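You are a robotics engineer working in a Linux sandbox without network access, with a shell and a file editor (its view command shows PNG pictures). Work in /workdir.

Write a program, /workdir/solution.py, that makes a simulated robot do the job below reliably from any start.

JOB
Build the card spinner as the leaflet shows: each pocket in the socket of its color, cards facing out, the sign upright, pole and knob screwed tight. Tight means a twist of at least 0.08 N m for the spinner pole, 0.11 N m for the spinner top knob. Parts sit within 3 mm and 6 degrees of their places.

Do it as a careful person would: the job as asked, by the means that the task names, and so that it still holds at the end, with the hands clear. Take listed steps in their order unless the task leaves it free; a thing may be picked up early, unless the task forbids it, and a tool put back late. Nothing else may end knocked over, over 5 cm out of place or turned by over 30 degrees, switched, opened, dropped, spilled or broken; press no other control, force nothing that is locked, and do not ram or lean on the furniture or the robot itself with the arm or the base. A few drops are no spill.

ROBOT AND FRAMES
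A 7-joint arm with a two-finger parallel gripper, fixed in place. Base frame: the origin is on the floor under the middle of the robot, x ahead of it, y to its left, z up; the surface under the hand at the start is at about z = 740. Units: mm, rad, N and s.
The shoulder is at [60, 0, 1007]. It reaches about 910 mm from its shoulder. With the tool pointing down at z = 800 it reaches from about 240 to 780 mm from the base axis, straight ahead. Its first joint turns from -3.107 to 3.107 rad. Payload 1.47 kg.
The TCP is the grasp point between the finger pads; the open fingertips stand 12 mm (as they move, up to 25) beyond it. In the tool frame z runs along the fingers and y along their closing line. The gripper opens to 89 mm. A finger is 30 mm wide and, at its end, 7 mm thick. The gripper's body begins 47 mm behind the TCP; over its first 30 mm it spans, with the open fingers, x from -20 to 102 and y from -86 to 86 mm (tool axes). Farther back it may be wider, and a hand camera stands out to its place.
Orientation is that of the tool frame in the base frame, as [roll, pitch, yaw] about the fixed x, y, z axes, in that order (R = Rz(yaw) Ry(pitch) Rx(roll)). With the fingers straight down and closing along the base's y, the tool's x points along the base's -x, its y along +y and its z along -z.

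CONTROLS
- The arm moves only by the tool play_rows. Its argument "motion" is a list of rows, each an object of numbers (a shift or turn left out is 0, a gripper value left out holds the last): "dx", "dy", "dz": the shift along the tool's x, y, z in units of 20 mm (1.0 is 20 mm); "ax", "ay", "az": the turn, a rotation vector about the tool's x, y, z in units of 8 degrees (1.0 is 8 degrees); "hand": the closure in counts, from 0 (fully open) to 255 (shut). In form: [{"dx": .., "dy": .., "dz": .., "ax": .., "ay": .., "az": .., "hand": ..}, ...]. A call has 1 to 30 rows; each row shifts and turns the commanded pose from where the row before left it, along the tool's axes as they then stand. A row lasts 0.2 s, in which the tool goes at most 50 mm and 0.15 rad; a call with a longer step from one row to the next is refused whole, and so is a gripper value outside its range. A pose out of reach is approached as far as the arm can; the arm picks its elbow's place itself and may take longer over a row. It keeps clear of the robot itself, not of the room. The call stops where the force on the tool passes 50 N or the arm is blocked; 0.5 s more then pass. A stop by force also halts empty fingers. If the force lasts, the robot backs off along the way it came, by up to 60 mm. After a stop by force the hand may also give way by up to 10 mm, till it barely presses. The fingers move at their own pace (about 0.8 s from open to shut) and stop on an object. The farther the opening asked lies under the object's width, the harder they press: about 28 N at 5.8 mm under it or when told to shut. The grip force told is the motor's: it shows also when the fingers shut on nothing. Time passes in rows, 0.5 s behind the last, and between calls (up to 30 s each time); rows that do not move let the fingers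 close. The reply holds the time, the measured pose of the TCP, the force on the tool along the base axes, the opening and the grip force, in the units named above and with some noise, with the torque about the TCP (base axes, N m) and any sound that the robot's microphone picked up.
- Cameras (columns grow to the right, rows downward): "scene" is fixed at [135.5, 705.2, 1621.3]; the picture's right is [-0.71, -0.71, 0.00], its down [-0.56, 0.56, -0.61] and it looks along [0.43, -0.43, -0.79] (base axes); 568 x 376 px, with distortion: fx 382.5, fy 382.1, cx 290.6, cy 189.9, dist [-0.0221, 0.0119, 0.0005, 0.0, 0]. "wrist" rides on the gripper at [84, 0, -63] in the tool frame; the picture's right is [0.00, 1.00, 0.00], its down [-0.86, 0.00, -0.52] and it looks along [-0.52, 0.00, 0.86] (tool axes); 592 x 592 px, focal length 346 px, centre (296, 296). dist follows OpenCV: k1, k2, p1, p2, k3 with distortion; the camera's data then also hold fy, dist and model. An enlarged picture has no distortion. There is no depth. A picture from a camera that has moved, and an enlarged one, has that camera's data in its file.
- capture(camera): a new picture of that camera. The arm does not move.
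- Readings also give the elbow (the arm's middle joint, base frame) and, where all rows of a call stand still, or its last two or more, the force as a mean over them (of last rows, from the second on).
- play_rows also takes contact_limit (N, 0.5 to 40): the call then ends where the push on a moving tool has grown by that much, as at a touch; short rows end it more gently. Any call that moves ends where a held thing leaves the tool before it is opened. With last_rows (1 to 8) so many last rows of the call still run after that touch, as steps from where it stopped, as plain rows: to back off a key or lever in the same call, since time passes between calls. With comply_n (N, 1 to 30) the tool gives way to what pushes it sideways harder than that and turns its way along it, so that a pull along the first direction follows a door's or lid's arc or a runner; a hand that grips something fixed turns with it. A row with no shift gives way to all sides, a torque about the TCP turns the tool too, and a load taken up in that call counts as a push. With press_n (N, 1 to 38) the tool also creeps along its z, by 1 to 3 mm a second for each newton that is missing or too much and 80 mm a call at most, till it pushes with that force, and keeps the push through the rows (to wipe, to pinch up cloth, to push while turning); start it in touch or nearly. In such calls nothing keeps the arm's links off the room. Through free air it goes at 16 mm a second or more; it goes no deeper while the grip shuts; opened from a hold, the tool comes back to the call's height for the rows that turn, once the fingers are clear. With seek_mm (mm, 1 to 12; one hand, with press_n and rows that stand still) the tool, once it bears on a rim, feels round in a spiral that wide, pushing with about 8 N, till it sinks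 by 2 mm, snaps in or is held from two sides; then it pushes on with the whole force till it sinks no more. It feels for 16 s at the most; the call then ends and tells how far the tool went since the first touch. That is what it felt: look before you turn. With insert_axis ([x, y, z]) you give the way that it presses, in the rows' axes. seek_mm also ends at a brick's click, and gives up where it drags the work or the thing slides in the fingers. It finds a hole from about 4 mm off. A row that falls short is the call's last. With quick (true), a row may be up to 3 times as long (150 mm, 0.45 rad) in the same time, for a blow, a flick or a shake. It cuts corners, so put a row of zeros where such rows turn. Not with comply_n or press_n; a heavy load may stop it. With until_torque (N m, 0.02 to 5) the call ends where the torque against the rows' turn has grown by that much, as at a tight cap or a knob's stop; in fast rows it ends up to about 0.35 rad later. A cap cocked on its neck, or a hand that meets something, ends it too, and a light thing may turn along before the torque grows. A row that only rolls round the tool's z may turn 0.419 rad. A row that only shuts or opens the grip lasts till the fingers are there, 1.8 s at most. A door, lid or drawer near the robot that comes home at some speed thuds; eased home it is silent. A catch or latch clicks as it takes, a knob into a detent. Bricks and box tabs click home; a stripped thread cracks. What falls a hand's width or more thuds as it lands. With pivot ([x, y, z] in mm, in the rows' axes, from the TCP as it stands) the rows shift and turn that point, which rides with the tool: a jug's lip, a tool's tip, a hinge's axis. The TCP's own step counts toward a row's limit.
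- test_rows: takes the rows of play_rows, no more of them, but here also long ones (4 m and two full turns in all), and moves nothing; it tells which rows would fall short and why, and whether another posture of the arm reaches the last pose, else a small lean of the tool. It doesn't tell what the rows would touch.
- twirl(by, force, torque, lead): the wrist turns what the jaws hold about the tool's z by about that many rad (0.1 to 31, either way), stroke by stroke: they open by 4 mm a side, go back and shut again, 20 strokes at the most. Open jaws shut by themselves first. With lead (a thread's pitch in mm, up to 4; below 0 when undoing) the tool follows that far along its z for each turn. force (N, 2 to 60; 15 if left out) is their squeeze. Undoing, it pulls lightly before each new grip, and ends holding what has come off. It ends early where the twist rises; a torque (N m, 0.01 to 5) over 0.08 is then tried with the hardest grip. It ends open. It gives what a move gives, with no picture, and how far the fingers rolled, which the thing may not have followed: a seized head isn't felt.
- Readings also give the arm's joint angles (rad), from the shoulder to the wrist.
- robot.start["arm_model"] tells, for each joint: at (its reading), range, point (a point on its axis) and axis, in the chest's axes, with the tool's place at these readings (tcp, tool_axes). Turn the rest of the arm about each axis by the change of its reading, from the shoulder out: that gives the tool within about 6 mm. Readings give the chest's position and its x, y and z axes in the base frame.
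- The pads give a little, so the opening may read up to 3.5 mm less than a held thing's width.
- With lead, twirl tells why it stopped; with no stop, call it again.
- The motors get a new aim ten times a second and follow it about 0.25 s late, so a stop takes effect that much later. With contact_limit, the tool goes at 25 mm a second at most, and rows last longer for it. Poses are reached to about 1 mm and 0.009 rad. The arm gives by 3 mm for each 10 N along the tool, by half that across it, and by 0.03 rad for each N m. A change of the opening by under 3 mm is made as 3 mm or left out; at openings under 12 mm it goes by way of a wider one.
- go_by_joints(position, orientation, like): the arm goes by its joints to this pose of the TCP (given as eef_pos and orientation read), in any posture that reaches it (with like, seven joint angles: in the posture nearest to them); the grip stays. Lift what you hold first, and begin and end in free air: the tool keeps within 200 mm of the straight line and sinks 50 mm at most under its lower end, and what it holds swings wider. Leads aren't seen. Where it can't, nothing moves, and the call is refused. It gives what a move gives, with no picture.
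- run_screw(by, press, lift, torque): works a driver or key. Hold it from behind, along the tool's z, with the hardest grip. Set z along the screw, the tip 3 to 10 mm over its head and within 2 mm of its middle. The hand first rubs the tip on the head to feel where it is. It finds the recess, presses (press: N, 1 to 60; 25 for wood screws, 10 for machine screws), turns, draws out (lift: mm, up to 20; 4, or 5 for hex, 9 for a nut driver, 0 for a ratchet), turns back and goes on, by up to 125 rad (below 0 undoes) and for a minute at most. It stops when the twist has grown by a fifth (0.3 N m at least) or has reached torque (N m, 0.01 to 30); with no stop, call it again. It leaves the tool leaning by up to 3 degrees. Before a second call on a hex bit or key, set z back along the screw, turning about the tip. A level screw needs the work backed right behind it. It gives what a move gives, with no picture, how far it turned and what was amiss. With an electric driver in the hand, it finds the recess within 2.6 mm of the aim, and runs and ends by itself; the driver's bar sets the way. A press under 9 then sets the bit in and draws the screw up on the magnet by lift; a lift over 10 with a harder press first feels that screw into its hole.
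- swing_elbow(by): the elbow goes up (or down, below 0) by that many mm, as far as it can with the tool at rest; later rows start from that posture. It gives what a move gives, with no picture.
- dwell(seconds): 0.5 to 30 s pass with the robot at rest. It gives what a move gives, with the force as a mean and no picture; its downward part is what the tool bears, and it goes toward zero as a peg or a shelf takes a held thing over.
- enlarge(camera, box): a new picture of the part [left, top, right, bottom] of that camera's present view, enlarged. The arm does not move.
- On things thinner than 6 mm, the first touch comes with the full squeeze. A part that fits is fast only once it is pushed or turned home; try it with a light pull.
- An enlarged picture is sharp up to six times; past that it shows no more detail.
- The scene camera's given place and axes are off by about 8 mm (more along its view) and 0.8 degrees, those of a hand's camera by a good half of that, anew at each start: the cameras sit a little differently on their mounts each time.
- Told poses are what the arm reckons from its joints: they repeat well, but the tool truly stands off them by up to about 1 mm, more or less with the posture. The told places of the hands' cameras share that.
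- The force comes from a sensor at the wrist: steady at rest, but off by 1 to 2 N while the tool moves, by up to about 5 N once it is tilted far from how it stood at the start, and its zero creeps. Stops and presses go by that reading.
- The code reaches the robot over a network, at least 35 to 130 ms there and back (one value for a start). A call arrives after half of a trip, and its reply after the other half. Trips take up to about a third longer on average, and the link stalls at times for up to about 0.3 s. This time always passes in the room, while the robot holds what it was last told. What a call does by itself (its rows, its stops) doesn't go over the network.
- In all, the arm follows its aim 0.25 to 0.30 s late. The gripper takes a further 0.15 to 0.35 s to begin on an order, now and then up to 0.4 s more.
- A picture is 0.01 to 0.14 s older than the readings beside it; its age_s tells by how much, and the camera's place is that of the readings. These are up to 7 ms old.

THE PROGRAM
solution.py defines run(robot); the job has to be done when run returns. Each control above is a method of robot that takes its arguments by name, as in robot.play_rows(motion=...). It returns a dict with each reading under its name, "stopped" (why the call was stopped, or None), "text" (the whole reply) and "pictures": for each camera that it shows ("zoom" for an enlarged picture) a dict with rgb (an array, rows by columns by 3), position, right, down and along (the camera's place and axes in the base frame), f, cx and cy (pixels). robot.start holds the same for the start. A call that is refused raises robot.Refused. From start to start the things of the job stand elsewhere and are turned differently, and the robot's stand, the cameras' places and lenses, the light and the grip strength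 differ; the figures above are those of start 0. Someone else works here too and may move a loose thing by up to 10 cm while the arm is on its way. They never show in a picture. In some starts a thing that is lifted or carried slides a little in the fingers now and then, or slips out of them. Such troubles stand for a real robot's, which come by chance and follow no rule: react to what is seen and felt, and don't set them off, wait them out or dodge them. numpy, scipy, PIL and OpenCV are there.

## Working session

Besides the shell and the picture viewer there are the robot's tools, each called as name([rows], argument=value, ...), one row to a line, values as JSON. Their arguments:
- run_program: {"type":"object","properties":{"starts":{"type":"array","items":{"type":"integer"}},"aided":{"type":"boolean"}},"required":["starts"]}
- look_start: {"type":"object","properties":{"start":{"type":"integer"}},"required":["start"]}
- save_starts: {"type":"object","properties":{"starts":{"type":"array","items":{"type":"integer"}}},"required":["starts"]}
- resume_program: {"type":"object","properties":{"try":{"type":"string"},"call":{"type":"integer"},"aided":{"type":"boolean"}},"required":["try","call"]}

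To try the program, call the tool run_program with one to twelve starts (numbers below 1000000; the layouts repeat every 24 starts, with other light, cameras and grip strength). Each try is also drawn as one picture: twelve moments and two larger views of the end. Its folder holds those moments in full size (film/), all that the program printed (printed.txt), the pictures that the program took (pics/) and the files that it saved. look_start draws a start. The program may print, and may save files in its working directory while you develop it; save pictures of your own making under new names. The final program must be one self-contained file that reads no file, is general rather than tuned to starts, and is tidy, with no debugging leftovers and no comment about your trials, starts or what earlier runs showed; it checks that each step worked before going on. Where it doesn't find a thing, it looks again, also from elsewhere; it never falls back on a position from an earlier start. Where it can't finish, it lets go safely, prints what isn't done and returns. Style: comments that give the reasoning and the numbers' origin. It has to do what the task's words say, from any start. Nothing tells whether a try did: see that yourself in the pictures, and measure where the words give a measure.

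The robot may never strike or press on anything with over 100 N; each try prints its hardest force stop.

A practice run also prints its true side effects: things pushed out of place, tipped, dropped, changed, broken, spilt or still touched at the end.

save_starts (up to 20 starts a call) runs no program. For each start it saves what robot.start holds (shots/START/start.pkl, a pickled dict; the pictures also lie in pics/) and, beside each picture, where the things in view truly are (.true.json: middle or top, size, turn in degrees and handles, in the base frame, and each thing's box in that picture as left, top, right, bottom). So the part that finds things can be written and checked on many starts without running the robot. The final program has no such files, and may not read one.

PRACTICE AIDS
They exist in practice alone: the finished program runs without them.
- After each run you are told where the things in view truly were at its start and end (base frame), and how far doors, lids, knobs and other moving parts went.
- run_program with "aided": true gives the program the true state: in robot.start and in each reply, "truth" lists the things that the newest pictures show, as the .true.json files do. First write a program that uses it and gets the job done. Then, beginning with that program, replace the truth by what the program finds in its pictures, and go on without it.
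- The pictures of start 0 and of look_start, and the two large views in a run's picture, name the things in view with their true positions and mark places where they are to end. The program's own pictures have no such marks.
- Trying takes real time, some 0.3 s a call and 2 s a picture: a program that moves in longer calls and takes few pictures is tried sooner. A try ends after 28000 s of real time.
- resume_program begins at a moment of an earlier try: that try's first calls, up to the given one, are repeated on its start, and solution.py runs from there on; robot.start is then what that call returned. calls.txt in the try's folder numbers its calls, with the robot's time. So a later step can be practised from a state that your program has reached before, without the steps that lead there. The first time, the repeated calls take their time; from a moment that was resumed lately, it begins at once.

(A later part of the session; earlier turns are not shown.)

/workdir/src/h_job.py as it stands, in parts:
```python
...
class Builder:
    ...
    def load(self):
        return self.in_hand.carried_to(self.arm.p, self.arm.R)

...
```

run_program(starts=[1000,1003,1005,1010,1012,1014,1015,1019,1021,1029])

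```text
start 1000: the program ran to its end; ended at 882 s after 483 calls; force stops 0; side effects: none; picture: runs/023_start1000/film.png
truly, at the start (base frame, mm): spinner foot middle [572.0, 189.0, 783.0], turned -92.0 degrees; bearing ring middle [401.0, 197.0, 754.0], turned -169.0 degrees; spinner turntable middle [633.0, 425.0, 758.0], turned -143.0 degrees; brass collar middle [724.0, 195.0, 754.0], turned -144.0 degrees; red card pocket middle [661.0, -19.0, 791.0], turned -92.0 degrees; yellow card pocket middle [553.0, 39.0, 791.0], turned -92.0 degrees; green card pocket middle [658.0, -134.0, 791.0], turned -92.0 degrees; blue card pocket middle [550.0, -76.0, 791.0], turned -92.0 degrees; sign plate middle [453.0, 579.0, 753.0], turned -41.0 degrees; sign drum middle [573.0, -152.0, 766.0], turned 93.0 degrees; spinner pole middle [453.0, -133.0, 824.0], turned -92.0 degrees; spinner top knob middle [504.0, -48.0, 763.0], turned 18.0 degrees; pole peg holder middle [453.0, -133.0, 760.0], turned -92.0 degrees; grey project mat middle [572.0, 189.0, 744.0], turned -92.0 degrees
truly, at the end (base frame, mm): spinner turntable middle [572.0, 189.0, 786.0], turned -114.0 degrees; brass collar middle [572.0, 189.0, 801.0], turned -140.0 degrees; red card pocket middle [522.0, 211.0, 824.0], turned -114.0 degrees; yellow card pocket middle [549.0, 139.0, 824.0], turned -24.0 degrees; green card pocket middle [621.0, 166.0, 824.0], turned 66.0 degrees; blue card pocket middle [594.0, 238.0, 824.0], turned 156.0 degrees; sign plate middle [571.0, 188.0, 882.0], turned -77.0 degrees; sign drum middle [572.0, 189.0, 904.0], turned 98.0 degrees; spinner pole middle [572.0, 189.0, 869.0], turned -83.0 degrees; spinner top knob middle [572.0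, 189.0, 939.0], turned 114.0 degrees; grey project mat middle [572.0, 189.0, 744.0], turned -92.0 degrees
The spinner is built.

start 1003: the program ran to its end; ended at 917 s after 514 calls; force stops 0; side effects: none; picture: runs/023_start1003/film.png
truly, at the start (base frame, mm): spinner foot middle [628.0, 233.0, 783.0], turned -90.0 degrees; bearing ring middle [544.0, 613.0, 754.0], turned 167.0 degrees; spinner turntable middle [695.0, 502.0, 758.0], turned -7.0 degrees; brass collar middle [455.0, 188.0, 754.0], turned 12.0 degrees; red card pocket middle [724.0, 29.0, 791.0], turned -90.0 degrees; yellow card pocket middle [614.0, 83.0, 791.0], turned -90.0 degrees; green card pocket middle [725.0, -86.0, 791.0], turned -90.0 degrees; blue card pocket middle [615.0, -32.0, 791.0], turned -90.0 degrees; sign plate middle [459.0, 529.0, 753.0], turned -81.0 degrees; sign drum middle [564.0, 3.0, 766.0], turned -4.0 degrees; spinner pole middle [520.0, -92.0, 824.0], turned -90.0 degrees; spinner top knob middle [451.0, -60.0, 763.0], turned 108.0 degrees
truly, at the end (base frame, mm): spinner foot middle [628.0, 233.0, 783.0], turned -90.0 degrees; spinner turntable middle [628.0, 233.0, 786.0], turned 68.0 degrees; brass collar middle [628.0, 233.0, 801.0], turned 9.0 degrees; red card pocket middle [679.0, 213.0, 824.0], turned 67.0 degrees; yellow card pocket middle [649.0, 284.0, 824.0], turned 158.0 degrees; green card pocket middle [578.0, 253.0, 824.0], turned -112.0 degrees; blue card pocket middle [608.0, 183.0, 824.0], turned -22.0 degrees; sign plate middle [629.0, 233.0, 882.0], turned -96.0 degrees; sign drum middle [628.0, 233.0, 904.0], turned 0.0 degrees; spinner pole middle [628.0, 233.0, 869.0], turned -85.0 degrees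; spinner top knob middle [628.0, 233.0, 939.0], turned 98.0 degrees; grey project mat middle [628.0, 233.0, 744.0], turned -90.0 degrees
yellow pocket: it slipped out of the fingers
The spinner is built.

start 1005: the program ran to its end; ended at 930 s after 498 calls; force stops 0; side effects: none; picture: runs/023_start1005/film.png
truly, at the start (base frame, mm): spinner foot middle [749.0, 165.0, 783.0], turned -84.0 degrees; bearing ring middle [449.0, 224.0, 754.0], turned -168.0 degrees; spinner turntable middle [705.0, 382.0, 758.0], turned 115.0 degrees; brass collar middle [421.0, 506.0, 754.0], turned -30.0 degrees; red card pocket middle [709.0, -46.0, 791.0], turned -90.0 degrees; yellow card pocket middle [599.0, 8.0, 791.0], turned -90.0 degrees; green card pocket middle [710.0, -161.0, 791.0], turned -90.0 degrees; blue card pocket middle [600.0, -107.0, 791.0], turned -90.0 degrees; sign plate middle [529.0, 181.0, 753.0], turned 58.0 degrees; sign drum middle [674.0, 31.0, 766.0], turned 178.0 degrees; spinner pole middle [505.0, -168.0, 824.0], turned -90.0 degrees; spinner top knob middle [652.0, -207.0, 763.0], turned -148.0 degrees
truly, at the end (base frame, mm): spinner turntable middle [706.0, 155.0, 786.0], turned 149.0 degrees; brass collar middle [706.0, 155.0, 801.0], turned -69.0 degrees; red card pocket middle [735.0, 202.0, 824.0], turned 149.0 degrees; yellow card pocket middle [660.0, 184.0, 824.0], turned -121.0 degrees; green card pocket middle [678.0, 109.0, 824.0], turned -31.0 degrees; blue card pocket middle [753.0, 127.0, 824.0], turned 59.0 degrees; sign plate middle [706.0, 155.0, 882.0], turned 50.0 degrees; sign drum middle [706.0, 155.0, 904.0], turned -156.0 degrees; spinner pole middle [706.0, 155.0, 869.0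], turned -86.0 degrees; spinner top knob middle [706.0, 155.0, 939.0], turned 137.0 degrees; grey project mat middle [612.0, 158.0, 744.0], turned -90.0 degrees; card spinner leaflet middle [976.0, 76.0, 873.0], turned -91.0 degrees
The spinner is built.

start 1010: the program ran to its end; ended at 904 s after 504 calls; force stops 0; side effects: none; picture: runs/023_start1010/film.png
truly, at the start (base frame, mm): spinner foot middle [362.0, 349.0, 783.0], turned 138.0 degrees; bearing ring middle [117.0, 452.0, 754.0], turned -137.0 degrees; spinner turntable middle [264.0, 630.0, 758.0], turned 158.0 degrees; brass collar middle [42.0, 576.0, 754.0], turned 139.0 degrees; red card pocket middle [572.0, 307.0, 791.0], turned -44.0 degrees; yellow card pocket middle [456.0, 266.0, 791.0], turned -44.0 degrees; green card pocket middle [655.0, 227.0, 791.0], turned -44.0 degrees; blue card pocket middle [539.0, 186.0, 791.0], turned -44.0 degrees; sign plate middle [187.0, 287.0, 753.0], turned 58.0 degrees; sign drum middle [558.0, 422.0, 766.0], turned -129.0 degrees; spinner pole middle [516.0, 76.0, 824.0], turned -44.0 degrees; spinner top knob middle [443.0, 53.0, 763.0], turned 54.0 degrees; grey project mat middle [359.0, 381.0, 744.0], turned -44.0 degrees
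truly, at the end (base frame, mm): spinner foot middle [362.0, 349.0, 783.0], turned 138.0 degrees; spinner turntable middle [362.0, 350.0, 786.0], turned -175.0 degrees; brass collar middle [362.0, 349.0, 801.0], turned 103.0 degrees; red card pocket middle [358.0, 404.0, 824.0], turned -175.0 degrees; yellow card pocket middle [308.0, 345.0, 824.0], turned -85.0 degrees; green card pocket middle [366.0, 295.0, 824.0], turned 5.0 degrees; blue card pocket middle [416.0, 354.0, 824.0], turned 95.0 degrees; sign plate middle [362.0, 350.0, 882.0], turned -61.0 degrees; sign drum middle [362.0, 350.0, 904.0], turned -134.0 degrees; spinner pole middle [362.0, 349.0, 869.0], turned -33.0 degrees; spinner top knob middle [362.0, 349.0, 939.0], turned 139.0 degrees; grey project mat middle [359.0, 381.0, 744.0], turned -44.0 degrees
sign plate: the fingers didn't close on it
The spinner is built.

start 1012: the program ran to its end; ended at 898 s after 512 calls; force stops 0; side effects: none; picture: runs/023_start1012/film.png
truly, at the start (base frame, mm): spinner foot middle [664.0, 306.0, 783.0], turned 73.0 degrees; bearing ring middle [404.0, 375.0, 754.0], turned -37.0 degrees; spinner turntable middle [689.0, 513.0, 758.0], turned 103.0 degrees; brass collar middle [433.0, 303.0, 754.0], turned 39.0 degrees; red card pocket middle [667.0, 105.0, 791.0], turned -90.0 degrees; yellow card pocket middle [557.0, 160.0, 791.0], turned -90.0 degrees; green card pocket middle [667.0, -10.0, 791.0], turned -90.0 degrees; blue card pocket middle [557.0, 45.0, 791.0], turned -90.0 degrees; sign plate middle [486.0, 657.0, 753.0], turned 90.0 degrees; sign drum middle [454.0, 479.0, 766.0], turned -49.0 degrees; spinner pole middle [462.0, -15.0, 824.0], turned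 -90.0 degrees; spinner top knob middle [525.0, -111.0, 756.0], turned -102.0 degrees; grey project mat middle [572.0, 310.0, 744.0], turned -90.0 degrees
truly, at the end (base frame, mm): spinner turntable middle [594.0, 314.0, 786.0], turned 168.0 degrees; brass collar middle [594.0, 314.0, 801.0], turned 39.0 degrees; red card pocket middle [606.0, 367.0, 824.0], turned 168.0 degrees; yellow card pocket middle [541.0, 326.0, 824.0], turned -102.0 degrees; green card pocket middle [583.0, 261.0, 824.0], turned -13.0 degrees; blue card pocket middle [647.0, 302.0, 824.0], turned 78.0 degrees; sign plate middle [593.0, 313.0, 882.0], turned 67.0 degrees; sign drum middle [594.0, 314.0, 904.0], turned -54.0 degrees; spinner pole middle [593.0, 313.0, 869.0], turned -86.0 degrees; spinner top knob middle [593.0, 313.0, 939.0], turned 166.0 degrees; grey project mat middle [572.0, 310.0, 744.0], turned -90.0 degrees; card spinner leaflet middle [905.0, 296.0, 873.0], turned -89.0 degrees
The spinner is built.

start 1014: the program ran to its end; ended at 921 s after 552 calls; force stops 0; side effects: none; picture: runs/023_start1014/film.png
truly, at the start (base frame, mm): spinner foot middle [598.0, 170.0, 783.0], turned 88.0 degrees; bearing ring middle [379.0, 300.0, 754.0], turned 117.0 degrees; spinner turntable middle [620.0, 497.0, 758.0], turned 173.0 degrees; brass collar middle [414.0, 207.0, 754.0], turned 0.0 degrees; red card pocket middle [670.0, -18.0, 791.0], turned -91.0 degrees; yellow card pocket middle [561.0, 39.0, 791.0], turned -91.0 degrees; green card pocket middle [669.0, -133.0, 791.0], turned -91.0 degrees; blue card pocket middle [560.0, -76.0, 791.0], turned -91.0 degrees; sign plate middle [468.0, 388.0, 753.0], turned 148.0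 degrees; sign drum middle [409.0, -218.0, 764.0], turned 156.0 degrees; spinner pole middle [464.0, -135.0, 824.0], turned -91.0 degrees; spinner top knob middle [709.0, 55.0, 763.0], turned 147.0 degrees; grey project mat middle [579.0, 188.0, 744.0], turned -91.0 degrees; pole peg holder middle [464.0, -135.0, 760.0], turned -91.0 degrees
truly, at the end (base frame, mm): spinner foot middle [599.0, 170.0, 783.0], turned 88.0 degrees; spinner turntable middle [599.0, 170.0, 786.0], turned 153.0 degrees; brass collar middle [599.0, 170.0, 801.0], turned 11.0 degrees; red card pocket middle [624.0, 219.0, 824.0], turned 153.0 degrees; yellow card pocket middle [551.0, 195.0, 824.0], turned -117.0 degrees; green card pocket middle [575.0, 122.0, 824.0], turned -27.0 degrees; blue card pocket middle [648.0, 146.0, 824.0], turned 63.0 degrees; sign plate middle [599.0, 170.0, 882.0], turned 137.0 degrees; sign drum middle [598.0, 170.0, 904.0], turned 138.0 degrees; spinner pole middle [599.0, 170.0, 869.0], turned -84.0 degrees; spinner top knob middle [599.0, 170.0, 939.0], turned -46.0 degrees; grey project mat middle [579.0, 188.0, 744.0], turned -91.0 degrees
The spinner is built.

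start 1015: the program ran to its end; ended at 915 s after 518 calls; force stops 0; side effects: none; picture: runs/023_start1015/film.png
truly, at the start (base frame, mm): spinner foot middle [626.0, 269.0, 783.0], turned -19.0 degrees; bearing ring middle [348.0, 289.0, 754.0], turned -149.0 degrees; spinner turntable middle [561.0, 577.0, 758.0], turned -102.0 degrees; brass collar middle [412.0, 295.0, 754.0], turned -133.0 degrees; red card pocket middle [611.0, 92.0, 791.0], turned -90.0 degrees; yellow card pocket middle [501.0, 147.0, 791.0], turned -90.0 degrees; green card pocket middle [611.0, -23.0, 791.0], turned -90.0 degrees; blue card pocket middle [501.0, 32.0, 791.0], turned -90.0 degrees; sign plate middle [362.0, 644.0, 753.0], turned 12.0 degrees; sign drum middle [539.0, -83.0, 766.0], turned -140.0 degrees; spinner pole middle [406.0, -28.0, 824.0], turned -90.0 degrees; spinner top knob middle [353.0, 223.0, 763.0], turned -56.0 degrees; pole peg holder middle [406.0, -28.0, 760.0], turned -90.0 degrees; grey project mat middle [516.0, 297.0, 744.0], turned -90.0 degrees
truly, at the end (base frame, mm): spinner turntable middle [627.0, 268.0, 786.0], turned -110.0 degrees; brass collar middle [627.0, 269.0, 801.0], turned -132.0 degrees; red card pocket middle [576.0, 288.0, 824.0], turned -110.0 degrees; yellow card pocket middle [609.0, 217.0, 824.0], turned -20.0 degrees; green card pocket middle [678.0, 250.0, 824.0], turned 70.0 degrees; blue card pocket middle [646.0, 319.0, 824.0], turned 160.0 degrees; sign plate middle [627.0, 268.0, 882.0], turned 4.0 degrees; sign drum middle [627.0, 268.0, 904.0], turned -131.0 degrees; spinner pole middle [626.0, 268.0, 869.0], turned -89.0 degrees; spinner top knob middle [626.0, 268.0, 939.0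], turned -52.0 degrees; grey project mat middle [516.0, 297.0, 744.0], turned -90.0 degrees; card spinner leaflet middle [855.0, 289.0, 873.0], turned -86.0 degrees
top knob: the fingers didn't close on it
The spinner is built.

start 1019: the program ran to its end; ended at 922 s after 485 calls; force stops 0; side effects: none; picture: runs/023_start1019/film.png
truly, at the start (base frame, mm): spinner foot middle [646.0, 246.0, 783.0], turned -15.0 degrees; bearing ring middle [334.0, 66.0, 754.0], turned 12.0 degrees; spinner turntable middle [553.0, 521.0, 758.0], turned 99.0 degrees; brass collar middle [556.0, 395.0, 754.0], turned -131.0 degrees; red card pocket middle [618.0, 17.0, 791.0], turned -89.0 degrees; yellow card pocket middle [507.0, 71.0, 791.0], turned -89.0 degrees; green card pocket middle [619.0, -98.0, 791.0], turned -89.0 degrees; blue card pocket middle [509.0, -44.0, 791.0], turned -89.0 degrees; sign plate middle [392.0, 345.0, 753.0], turned 20.0 degrees; sign drum middle [542.0, -190.0, 763.0], turned -150.0 degrees; spinner pole middle [414.0, -106.0, 824.0], turned -89.0 degrees; spinner top knob middle [384.0, 219.0, 763.0], turned -100.0 degrees; grey project mat middle [521.0, 221.0, 744.0], turned -89.0 degrees; pole peg holder middle [414.0, -106.0, 760.0], turned -89.0 degrees
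truly, at the end (base frame, mm): spinner foot middle [646.0, 246.0, 783.0], turned -15.0 degrees; spinner turntable middle [647.0, 247.0, 786.0], turned 68.0 degrees; brass collar middle [647.0, 247.0, 801.0], turned -128.0 degrees; red card pocket middle [697.0, 227.0, 824.0], turned 67.0 degrees; yellow card pocket middle [667.0, 297.0, 824.0], turned 158.0 degrees; green card pocket middle [596.0, 267.0, 824.0], turned -112.0 degrees; blue card pocket middle [627.0, 196.0, 824.0], turned -22.0 degrees; sign plate middle [646.0, 246.0, 882.0], turned 44.0 degrees; sign drum middle [646.0, 246.0, 904.0], turned -103.0 degrees; spinner pole middle [646.0, 246.0, 869.0], turned -80.0 degrees; spinner top knob middle [646.0, 246.0, 939.0], turned -66.0 degrees; grey project mat middle [521.0, 221.0, 744.0], turned -89.0 degrees; card spinner leaflet middle [865.0, 238.0, 873.0], turned -93.0 degrees
The spinner is built.

start 1021: the program ran to its end; ended at 1092 s after 625 calls; force stops 0; side effects: none; picture: runs/023_start1021/film.png
truly, at the start (base frame, mm): spinner foot middle [567.0, 357.0, 783.0], turned -98.0 degrees; bearing ring middle [488.0, 56.0, 754.0], turned 136.0 degrees; spinner turntable middle [624.0, 547.0, 758.0], turned 170.0 degrees; brass collar middle [387.0, 152.0, 754.0], turned 91.0 degrees; red card pocket middle [664.0, 32.0, 791.0], turned -91.0 degrees; yellow card pocket middle [555.0, 89.0, 791.0], turned -91.0 degrees; green card pocket middle [661.0, -83.0, 791.0], turned -91.0 degrees; blue card pocket middle [552.0, -26.0, 791.0], turned -91.0 degrees; sign plate middle [415.0, 601.0, 753.0], turned 16.0 degrees; sign drum middle [418.0, 251.0, 766.0], turned -115.0 degrees; spinner pole middle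 [456.0, -83.0, 824.0], turned -91.0 degrees; spinner top knob middle [594.0, -154.0, 763.0], turned -99.0 degrees; pole peg holder middle [456.0, -83.0, 760.0], turned -91.0 degrees
truly, at the end (base frame, mm): spinner turntable middle [567.0, 358.0, 786.0], turned 80.0 degrees; brass collar middle [566.0, 358.0, 801.0], turned 117.0 degrees; red card pocket middle [620.0, 348.0, 824.0], turned 80.0 degrees; yellow card pocket middle [576.0, 411.0, 824.0], turned 170.0 degrees; green card pocket middle [513.0, 367.0, 824.0], turned -100.0 degrees; blue card pocket middle [557.0, 304.0, 824.0], turned -10.0 degrees; sign plate middle [567.0, 358.0, 882.0], turned 7.0 degrees; sign drum middle [567.0, 357.0, 904.0], turned -136.0 degrees; spinner pole middle [567.0, 357.0, 869.0], turned -59.0 degrees; spinner top knob middle [567.0, 357.0, 939.0], turned 81.0 degrees; grey project mat middle [574.0, 239.0, 744.0], turned -91.0 degrees
yellow pocket: it slipped out of the fingers
blue pocket: it slipped out of the fingers
top knob: the fingers didn't close on it
The spinner is built.

start 1029: the program ran to its end; ended at 922 s after 524 calls; force stops 0; side effects: none; picture: runs/023_start1029/film.png
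truly, at the start (base frame, mm): spinner foot middle [749.0, 165.0, 783.0], turned -84.0 degrees; bearing ring middle [449.0, 224.0, 754.0], turned -168.0 degrees; spinner turntable middle [705.0, 382.0, 758.0], turned 115.0 degrees; red card pocket middle [709.0, -46.0, 791.0], turned -90.0 degrees; yellow card pocket middle [599.0, 8.0, 791.0], turned -90.0 degrees; green card pocket middle [710.0, -161.0, 791.0], turned -90.0 degrees; blue card pocket middle [600.0, -107.0, 791.0], turned -90.0 degrees; sign plate middle [529.0, 181.0, 753.0], turned 58.0 degrees; sign drum middle [674.0, 31.0, 766.0], turned 178.0 degrees; spinner pole middle [505.0, -168.0, 824.0], turned -90.0 degrees; spinner top knob middle [652.0, -207.0, 763.0], turned -148.0 degrees; grey project mat middle [612.0, 158.0, 744.0], turned -90.0 degrees; pole peg holder middle [505.0, -168.0, 760.0], turned -90.0 degrees
truly, at the end (base frame, mm): spinner foot middle [707.0, 155.0, 783.0], turned -85.0 degrees; spinner turntable middle [708.0, 155.0, 786.0], turned 58.0 degrees; brass collar middle [707.0, 155.0, 801.0], turned -68.0 degrees; red card pocket middle [754.0, 126.0, 824.0], turned 58.0 degrees; yellow card pocket middle [736.0, 201.0, 824.0], turned 148.0 degrees; green card pocket middle [661.0, 183.0, 824.0], turned -122.0 degrees; blue card pocket middle [679.0, 109.0, 824.0], turned -32.0 degrees; sign plate middle [707.0, 155.0, 882.0], turned 58.0 degrees; sign drum middle [707.0, 156.0, 904.0], turned -85.0 degrees; spinner pole middle [707.0, 155.0, 869.0], turned -86.0 degrees; spinner top knob middle [707.0, 155.0, 939.0], turned -103.0 degrees; grey project mat middle [612.0, 158.0, 744.0], turned -90.0 degrees; card spinner leaflet middle [976.0, 76.0, 873.0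], turned -91.0 degrees
brass collar: the fingers didn't close on it
The spinner is built.
```

```bash
cd /workdir && ls runs/023_start1000/pics | tail -4 && tail -8 runs/023_start1000/calls.txt && cat > dev/e1.py <<'E'
import sys,glob,json,cv2,numpy as np
def tile(d,xy,size=250):
    fs=sorted(glob.glob(d+'/pics/*_wrist.png'),key=lambda f:int(f.split('/')[-1].split('_')[0]))[-3:]
    best=None
    for f in fs:
        j=json.load(open(f[:-4]+'.json')); j=j.get('camera',j) if isinstance(j.get('camera',0),dict) else j
        A=np.array([j[k] for k in('right','down','along')]); l=A@(np.array([*xy,872.])-j['position'])
        c=np.array([j['cx'],j['cy']])+j['f']*l[:2]/l[2]; r=j['f']*85/l[2]
        # turn the picture so that the world's up points up
        l2=A@(np.array([*xy,900.])-j['position']); u=np.array([j['cx'],j['cy']])+j['f']*l2[:2]/l2[2]-c
        M=cv2.getRotationMatrix2D(tuple(c),np.degrees(np.arctan2(u[1],u[0]))+90,size/2/r); M[:,2]+=size/2-c
        im=cv2.warpAffine(cv2.imread(f),M,(size,size),flags=cv2.INTER_CUBIC)
        best=im if best is None else np.hstack([best,im])
    cv2.putText(best,d.split('start')[-1],(3,14),0,.5,(0,255,255),1); return best
run=sys.argv[1]; T=[tile(glob.glob(f'runs/{run}_start{a.split(":")[0]}')[0],list(map(float,a.split(':')[1:]))) for a in sys.argv[2:]]
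if len(T)%2: T.append(0*T[0])
cv2.imwrite('/tmp/ends.png',np.vstack([np.hstack(T[k:k+2]) for k in range(0,len(T),2)]))
E
python3 dev/e1.py 023 1000:572:189 1003:628:233 1005:706:155 1010:362:349 1012:594:314 1014:599:170 1015:627:268 1019:646:246 1021:567:357 1029:707:155
```

```text
524_wrist.json
524_wrist.png
528_wrist.json
528_wrist.png
476 873.3 s go_by_joints
477 874.1 s play_rows
478 874.2 s capture
479 876.3 s go_by_joints
480 878.3 s go_by_joints
481 879.1 s play_rows
482 879.2 s capture
483 882.3 s play_rows
```

View /tmp/ends.png

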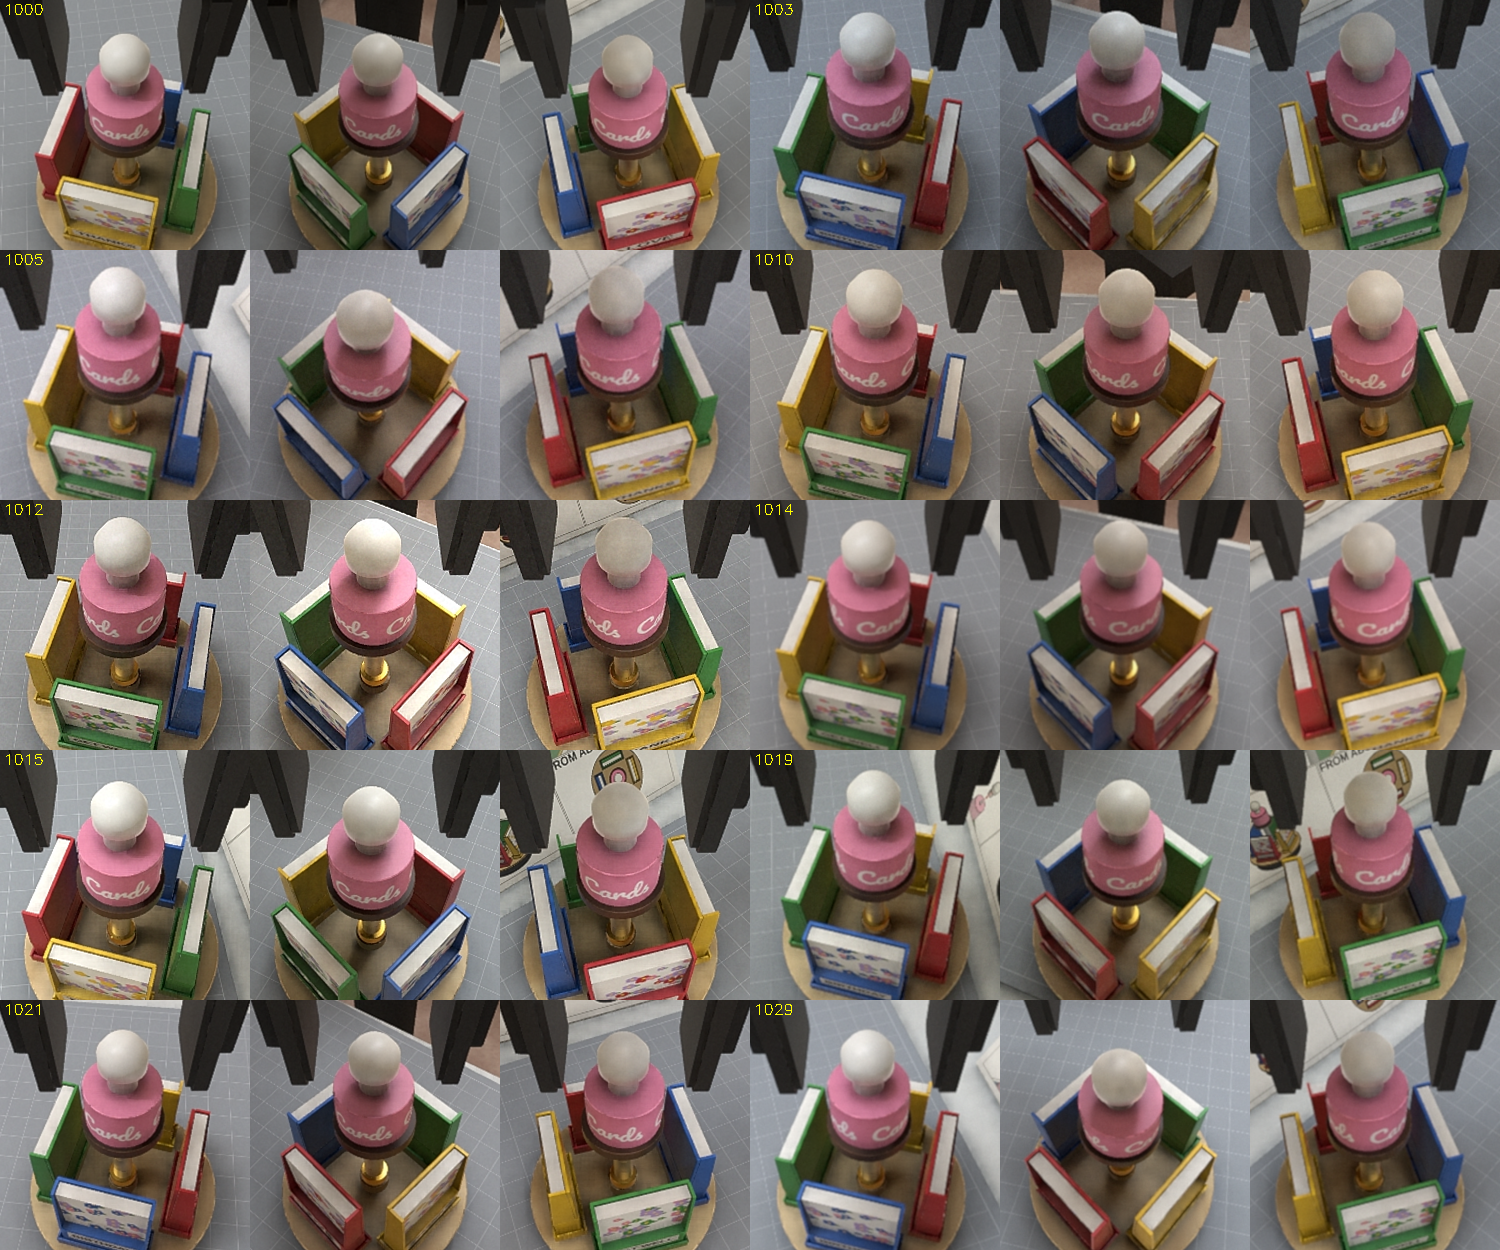

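run_program(starts=[2016,2017,2019,2021,2024,2025,2026,2028])

```text
start 2016: the program ran to its end; ended at 933 s after 520 calls; force stops 0; side effects: none; picture: runs/024_start2016/film.png
truly, at the start (base frame, mm): spinner foot middle [612.0, 297.0, 783.0], turned -16.0 degrees; bearing ring middle [467.0, 129.0, 754.0], turned 180.0 degrees; spinner turntable middle [644.0, 594.0, 758.0], turned 9.0 degrees; brass collar middle [572.0, 421.0, 754.0], turned -29.0 degrees; red card pocket middle [672.0, 84.0, 791.0], turned -89.0 degrees; yellow card pocket middle [561.0, 137.0, 791.0], turned -89.0 degrees; green card pocket middle [675.0, -31.0, 791.0], turned -89.0 degrees; blue card pocket middle [563.0, 22.0, 791.0], turned -89.0 degrees; sign plate middle [422.0, 561.0, 753.0], turned -75.0 degrees; sign drum middle [448.0, 319.0, 766.0], turned 66.0 degrees; spinner pole middle [470.0, -40.0, 824.0], turned -89.0 degrees; spinner top knob middle [596.0, -105.0, 763.0], turned -18.0 degrees
truly, at the end (base frame, mm): spinner turntable middle [612.0, 297.0, 786.0], turned -16.0 degrees; brass collar middle [612.0, 297.0, 801.0], turned -54.0 degrees; red card pocket middle [597.0, 245.0, 824.0], turned -16.0 degrees; yellow card pocket middle [664.0, 282.0, 824.0], turned 74.0 degrees; green card pocket middle [626.0, 350.0, 824.0], turned 164.0 degrees; blue card pocket middle [559.0, 312.0, 824.0], turned -106.0 degrees; sign plate middle [612.0, 297.0, 882.0], turned -84.0 degrees; sign drum middle [612.0, 297.0, 904.0], turned 57.0 degrees; spinner pole middle [612.0, 297.0, 869.0], turned -83.0 degrees; spinner top knob middle [612.0, 297.0, 939.0], turned -111.0 degrees; grey project mat middle [573.0, 287.0, 744.0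], turned -89.0 degrees; card spinner leaflet middle [917.0, 255.0, 873.0], turned -91.0 degrees
turntable: the fingers didn't close on it
The spinner is built.

start 2017: the program ran to its end; ended at 377 s after 290 calls; force stops 0; side effects: none; picture: runs/024_start2017/film.png
truly, at the start (base frame, mm): spinner foot middle [596.0, 271.0, 783.0], turned 0.0 degrees; bearing ring middle [436.0, 72.0, 754.0], turned -50.0 degrees; spinner turntable middle [709.0, 499.0, 758.0], turned -18.0 degrees; brass collar middle [426.0, 272.0, 754.0], turned -114.0 degrees; red card pocket middle [723.0, 52.0, 791.0], turned -90.0 degrees; yellow card pocket middle [614.0, 108.0, 791.0], turned -90.0 degrees; green card pocket middle [722.0, -63.0, 791.0], turned -90.0 degrees; blue card pocket middle [613.0, -7.0, 791.0], turned -90.0 degrees; sign plate middle [445.0, 450.0, 753.0], turned 158.0 degrees; sign drum middle [665.0, -46.0, 766.0], turned -85.0 degrees; spinner pole middle [517.0, -66.0, 824.0], turned -90.0 degrees; spinner top knob middle [584.0, -84.0, 763.0], turned 12.0 degrees; pole peg holder middle [517.0, -66.0, 760.0], turned -90.0 degrees; grey project mat middle [630.0, 258.0, 744.0], turned -90.0 degrees
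truly, at the end (base frame, mm): spinner foot middle [596.0, 271.0, 783.0], turned 0.0 degrees; spinner turntable middle [595.0, 270.0, 786.0], turned 71.0 degrees; brass collar middle [168.0, -7.0, 51.0], turned 138.0 degrees; red card pocket middle [723.0, 52.0, 791.0], turned -90.0 degrees; yellow card pocket middle [614.0, 108.0, 791.0], turned -90.0 degrees; green card pocket middle [722.0, -63.0, 791.0], turned -90.0 degrees; blue card pocket middle [613.0, -7.0, 791.0], turned -90.0 degrees; sign plate middle [445.0, 450.0, 753.0], turned 158.0 degrees; sign drum middle [665.0, -46.0, 766.0], turned -85.0 degrees; spinner pole middle [517.0, -66.0, 824.0], turned -90.0 degrees; spinner top knob middle [584.0, -84.0, 763.0], turned 12.0 degrees; grey project mat middle [630.0, 258.0, 744.0], turned -90.0 degrees
brass collar: it slipped out of the fingers
brass collar: it isn't to be seen
brass collar: it isn't to be seen
brass collar: it isn't to be seen
brass collar: it isn't to be seen
brass collar: it isn't to be seen
Not done: brass collar, pole, yellow pocket, green pocket, blue pocket, red pocket, sign plate, sign drum, top knob

start 2019: the program ran to its end; ended at 882 s after 500 calls; force stops 0; side effects: none; picture: runs/024_start2019/film.png
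truly, at the start (base frame, mm): spinner foot middle [666.0, 234.0, 783.0], turned -99.0 degrees; bearing ring middle [447.0, 257.0, 754.0], turned 171.0 degrees; spinner turntable middle [701.0, 542.0, 758.0], turned 71.0 degrees; brass collar middle [450.0, 562.0, 754.0], turned -168.0 degrees; red card pocket middle [723.0, 16.0, 791.0], turned -90.0 degrees; yellow card pocket middle [613.0, 71.0, 791.0], turned -90.0 degrees; green card pocket middle [723.0, -99.0, 791.0], turned -90.0 degrees; blue card pocket middle [613.0, -44.0, 791.0], turned -90.0 degrees; sign plate middle [523.0, 479.0, 753.0], turned -170.0 degrees; sign drum middle [481.0, 165.0, 766.0], turned -76.0 degrees; spinner pole middle [518.0, -104.0, 824.0], turned -90.0 degrees; spinner top knob middle [506.0, 305.0, 763.0], turned 22.0 degrees; grey project mat middle [628.0, 221.0, 744.0], turned -90.0 degrees
truly, at the end (base frame, mm): spinner foot middle [666.0, 234.0, 783.0], turned -99.0 degrees; spinner turntable middle [666.0, 234.0, 786.0], turned 158.0 degrees; brass collar middle [666.0, 234.0, 801.0], turned 165.0 degrees; red card pocket middle [686.0, 285.0, 824.0], turned 158.0 degrees; yellow card pocket middle [616.0, 254.0, 824.0], turned -112.0 degrees; green card pocket middle [646.0, 184.0, 824.0], turned -22.0 degrees; blue card pocket middle [717.0, 214.0, 824.0], turned 68.0 degrees; sign plate middle [666.0, 234.0, 882.0], turned -179.0 degrees; sign drum middle [666.0, 234.0, 904.0], turned -65.0 degrees; spinner pole middle [666.0, 234.0, 869.0], turned -85.0 degrees; spinner top knob middle [666.0, 234.0, 939.0], turned 147.0 degrees; grey project mat middle [628.0, 221.0, 744.0], turned -90.0 degrees; card spinner leaflet middle [961.0, 284.0, 873.0],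 turned -91.0 degrees
The spinner is built.

start 2021: the program ran to its end; ended at 965 s after 545 calls; force stops 0; side effects: none; picture: runs/024_start2021/film.png
truly, at the start (base frame, mm): spinner foot middle [624.0, 233.0, 783.0], turned -47.0 degrees; bearing ring middle [423.0, 256.0, 754.0], turned 50.0 degrees; spinner turntable middle [621.0, 483.0, 758.0], turned 89.0 degrees; brass collar middle [647.0, 365.0, 754.0], turned -3.0 degrees; red card pocket middle [659.0, -37.0, 791.0], turned -91.0 degrees; yellow card pocket middle [550.0, 21.0, 791.0], turned -91.0 degrees; green card pocket middle [656.0, -152.0, 791.0], turned -91.0 degrees; blue card pocket middle [547.0, -94.0, 791.0], turned -91.0 degrees; sign plate middle [384.0, 490.0, 753.0], turned 148.0 degrees; sign drum middle [414.0, 55.0, 766.0], turned -72.0 degrees; spinner pole middle [451.0, -152.0, 824.0], turned -91.0 degrees; spinner top knob middle [717.0, -15.0, 763.0], turned -91.0 degrees; pole peg holder middle [451.0, -152.0, 760.0], turned -91.0 degrees; grey project mat middle [568.0, 170.0, 744.0], turned -91.0 degrees
truly, at the end (base frame, mm): spinner foot middle [624.0, 233.0, 783.0], turned -47.0 degrees; spinner turntable middle [624.0, 232.0, 786.0], turned 67.0 degrees; brass collar middle [624.0, 233.0, 801.0], turned -13.0 degrees; red card pocket middle [675.0, 212.0, 824.0], turned 67.0 degrees; yellow card pocket middle [645.0, 283.0, 824.0], turned 157.0 degrees; green card pocket middle [574.0, 254.0, 824.0], turned -112.0 degrees; blue card pocket middle [602.0, 182.0, 824.0], turned -23.0 degrees; sign plate middle [624.0, 233.0, 882.0], turned 115.0 degrees; sign drum middle [624.0, 233.0, 904.0], turned -75.0 degrees;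 spinner pole middle [624.0, 233.0, 869.0], turned -77.0 degrees; spinner top knob middle [624.0, 233.0, 939.0], turned -67.0 degrees; grey project mat middle [568.0, 170.0, 744.0], turned -91.0 degrees; card spinner leaflet middle [920.0, 221.0, 873.0], turned -93.0 degrees
turntable: it slipped out of the fingers
blue pocket: it slipped out of the fingers
The spinner is built.

start 2024: the program ran to its end; ended at 819 s after 465 calls; force stops 0; side effects: none; picture: runs/024_start2024/film.png
truly, at the start (base frame, mm): spinner foot middle [521.0, 167.0, 783.0], turned -21.0 degrees; bearing ring middle [703.0, 229.0, 754.0], turned 83.0 degrees; spinner turntable middle [701.0, 387.0, 758.0], turned -120.0 degrees; brass collar middle [485.0, 316.0, 754.0], turned 67.0 degrees; red card pocket middle [707.0, -44.0, 791.0], turned -91.0 degrees; yellow card pocket middle [598.0, 13.0, 791.0], turned -91.0 degrees; green card pocket middle [705.0, -159.0, 791.0], turned -91.0 degrees; blue card pocket middle [596.0, -102.0, 791.0], turned -91.0 degrees; sign plate middle [437.0, 418.0, 753.0], turned 28.0 degrees; sign drum middle [758.0, 116.0, 766.0], turned -138.0 degrees; spinner pole middle [500.0, -161.0, 824.0], turned -91.0 degrees; spinner top knob middle [745.0, -73.0, 763.0], turned -84.0 degrees; grey project mat middle [615.0, 163.0, 744.0], turned -91.0 degrees
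truly, at the end (base frame, mm): spinner foot middle [521.0, 167.0, 783.0], turned -21.0 degrees; spinner turntable middle [520.0, 167.0, 786.0], turned -115.0 degrees; brass collar middle [520.0, 167.0, 801.0], turned 56.0 degrees; red card pocket middle [471.0, 190.0, 824.0], turned -115.0 degrees; yellow card pocket middle [497.0, 118.0, 824.0], turned -25.0 degrees; green card pocket middle [570.0, 145.0, 824.0], turned 65.0 degrees; blue card pocket middle [544.0, 217.0, 824.0], turned 155.0 degrees; sign plate middle [521.0, 167.0, 882.0], turned 0.0 degrees; sign drum middle [521.0, 167.0, 904.0], turned -141.0 degrees; spinner pole middle [521.0, 167.0, 869.0], turned -80.0 degrees; spinner top knob middle [521.0, 167.0, 939.0], turned -40.0 degrees; grey project mat middle [615.0, 163.0, 744.0], turned -91.0 degrees
The spinner is built.

start 2025: the program ran to its end; ended at 887 s after 491 calls; force stops 0; side effects: none; picture: runs/024_start2025/film.png
truly, at the start (base frame, mm): spinner foot middle [571.0, 151.0, 783.0], turned -89.0 degrees; bearing ring middle [455.0, 197.0, 754.0], turned 49.0 degrees; spinner turntable middle [607.0, 424.0, 758.0], turned -169.0 degrees; brass collar middle [382.0, 181.0, 754.0], turned -79.0 degrees; red card pocket middle [668.0, -53.0, 791.0], turned -89.0 degrees; yellow card pocket middle [558.0, 1.0, 791.0], turned -89.0 degrees; green card pocket middle [669.0, -168.0, 791.0], turned -89.0 degrees; blue card pocket middle [559.0, -114.0, 791.0], turned -89.0 degrees; sign plate middle [427.0, 395.0, 753.0], turned 94.0 degrees; sign drum middle [411.0, -87.0, 766.0], turned -95.0 degrees; spinner pole middle [464.0, -175.0, 824.0], turned -89.0 degrees; spinner top knob middle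 [411.0, 17.0, 763.0], turned -150.0 degrees; pole peg holder middle [464.0, -175.0, 760.0], turned -89.0 degrees; grey project mat middle [571.0, 151.0, 744.0], turned -89.0 degrees
truly, at the end (base frame, mm): spinner turntable middle [572.0, 152.0, 786.0], turned 151.0 degrees; brass collar middle [571.0, 152.0, 801.0], turned -81.0 degrees; red card pocket middle [598.0, 199.0, 824.0], turned 151.0 degrees; yellow card pocket middle [524.0, 178.0, 824.0], turned -119.0 degrees; green card pocket middle [545.0, 104.0, 824.0], turned -29.0 degrees; blue card pocket middle [619.0, 125.0, 824.0], turned 61.0 degrees; sign plate middle [572.0, 151.0, 882.0], turned 79.0 degrees; sign drum middle [571.0, 151.0, 904.0], turned -80.0 degrees; spinner pole middle [571.0, 151.0, 869.0], turned -79.0 degrees; spinner top knob middle [571.0, 151.0, 939.0], turned -49.0 degrees; grey project mat middle [571.0, 151.0, 744.0], turned -89.0 degrees
The spinner is built.

start 2026: the program ran to its end; ended at 781 s after 446 calls; force stops 0; side effects: none; picture: runs/024_start2026/film.png
truly, at the start (base frame, mm): spinner foot middle [625.0, 254.0, 783.0], turned 66.0 degrees; bearing ring middle [444.0, 316.0, 754.0], turned 54.0 degrees; spinner turntable middle [691.0, 521.0, 758.0], turned 128.0 degrees; brass collar middle [427.0, 400.0, 754.0], turned -1.0 degrees; red card pocket middle [727.0, 25.0, 791.0], turned -90.0 degrees; yellow card pocket middle [617.0, 80.0, 791.0], turned -90.0 degrees; green card pocket middle [727.0, -90.0, 791.0], turned -90.0 degrees; blue card pocket middle [617.0, -35.0, 791.0], turned -90.0 degrees; sign plate middle [512.0, 440.0, 753.0], turned 93.0 degrees; sign drum middle [775.0, 293.0, 766.0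], turned -133.0 degrees; spinner pole middle [522.0, -95.0, 824.0], turned -90.0 degrees; spinner top knob middle [450.0, 66.0, 763.0], turned 152.0 degrees; grey project mat middle [632.0, 230.0, 744.0], turned -90.0 degrees; pole peg holder middle [522.0, -95.0, 760.0], turned -90.0 degrees
truly, at the end (base frame, mm): spinner turntable middle [626.0, 254.0, 786.0], turned 159.0 degrees; brass collar middle [625.0, 254.0, 801.0], turned -22.0 degrees; red card pocket middle [645.0, 305.0, 824.0], turned 159.0 degrees; yellow card pocket middle [575.0, 273.0, 824.0], turned -111.0 degrees; green card pocket middle [606.0, 203.0, 824.0], turned -21.0 degrees; blue card pocket middle [677.0, 235.0, 824.0], turned 69.0 degrees; sign plate middle [625.0, 254.0, 882.0], turned 88.0 degrees; sign drum middle [625.0, 254.0, 904.0], turned -146.0 degrees; spinner pole middle [625.0, 254.0, 869.0], turned -83.0 degrees; spinner top knob middle [625.0, 254.0, 939.0], turned 144.0 degrees; grey project mat middle [632.0, 230.0, 744.0], turned -90.0 degrees
The spinner is built.

start 2028: the program ran to its end; ended at 986 s after 577 calls; force stops 0; side effects: none; picture: runs/024_start2028/film.png
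truly, at the start (base frame, mm): spinner foot middle [597.0, 160.0, 783.0], turned 88.0 degrees; bearing ring middle [488.0, 272.0, 754.0], turned 5.0 degrees; spinner turntable middle [689.0, 417.0, 758.0], turned 99.0 degrees; brass collar middle [421.0, 438.0, 754.0], turned -113.0 degrees; red card pocket middle [707.0, -25.0, 791.0], turned -90.0 degrees; yellow card pocket middle [597.0, 30.0, 791.0], turned -90.0 degrees; green card pocket middle [707.0, -140.0, 791.0], turned -90.0 degrees; blue card pocket middle [597.0, -85.0, 791.0], turned -90.0 degrees; sign plate middle [472.0, 527.0, 753.0], turned 72.0 degrees; sign drum middle [789.0, 64.0, 766.0], turned -35.0 degrees; spinner pole middle [502.0, -145.0, 824.0], turned -90.0 degrees; spinner top knob middle [528.0, 43.0, 763.0], turned -90.0 degrees; grey project mat middle [613.0, 180.0, 744.0], turned -90.0 degrees; pole peg holder middle [502.0, -145.0, 760.0], turned -90.0 degrees
truly, at the end (base frame, mm): spinner turntable middle [597.0, 160.0, 786.0], turned 62.0 degrees; brass collar middle [597.0, 160.0, 801.0], turned -107.0 degrees; red card pocket middle [645.0, 134.0, 824.0], turned 62.0 degrees; yellow card pocket middle [623.0, 207.0, 824.0], turned 152.0 degrees; green card pocket middle [550.0, 185.0, 824.0], turned -118.0 degrees; blue card pocket middle [572.0, 111.0, 824.0], turned -29.0 degrees; sign plate middle [597.0, 160.0, 882.0], turned 68.0 degrees; sign drum middle [597.0, 160.0, 904.0], turned -33.0 degrees; spinner pole middle [597.0, 160.0, 869.0], turned -85.0 degrees; spinner top knob middle [597.0, 160.0, 939.0], turned -68.0 degrees; grey project mat middle [613.0, 180.0, 744.0], turned -90.0 degrees
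turntable: it slipped out of the fingers
sign drum: it slipped out of the fingers
The spinner is built.
```

```bash
cd /workdir && ls runs/024_start2017/film; sed -n 100,125p runs/024_start2017/calls.txt | tr '\n' ';'; python3 - <<'E'
import glob,json,cv2,numpy as np
d='runs/024_start2017'
fs=sorted(glob.glob(d+'/pics/*_wrist.png'),key=lambda f:int(f.split('/')[-1].split('_')[0]))
for f in fs[18:30]:
    j=json.load(open(f[:-4]+'.json')); print(f.split('/')[-1],np.round(j['position']),{k:j[k] for k in j if k in('time','call')})
E
```

```text
00_0s.png
01_17s.png
02_63s.png
03_84s.png
04_100s.png
05_127s.png
06_154s.png
07_192s.png
08_226s.png
09_267s.png
10_333s.png
11_377s.png
100 148.5 s play_rows;101 149.3 s play_rows;102 149.3 s capture;103 150.2 s play_rows;104 152.2 s go_by_joints;105 154.0 s go_by_joints;106 154.8 s play_rows;107 155.6 s play_rows;108 155.6 s capture;109 157.0 s play_rows;110 160.6 s play_rows;111 161.9 s go_by_joints;112 162.6 s play_rows;113 163.4 s play_rows;114 163.4 s capture;115 167.6 s play_rows;116 168.4 s play_rows;117 168.4 s capture;118 172.1 s play_rows;119 173.5 s play_rows;120 174.9 s play_rows;121 175.7 s play_rows;122 176.4 s play_rows;123 176.5 s capture;124 178.2 s play_rows;125 179.6 s play_rows;103_wrist.png [576. 295. 986.] {}
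114_wrist.png [576. 295. 979.] {}
121_wrist.png [547. 210. 978.] {}
128_wrist.png [404. 406. 979.] {}
135_wrist.png [461. 350. 989.] {}
138_wrist.png [460. 349. 894.] {}
145_wrist.png [461. 349. 841.] {}
153_wrist.png [ 546.   -5. 1141.] {}
156_wrist.png [ 549.  256. 1141.] {}
159_wrist.png [ 552.  516. 1141.] {}
163_wrist.png [ 703.  187. 1025.] {}
167_wrist.png [ 596.  405. 1026.] {}
```

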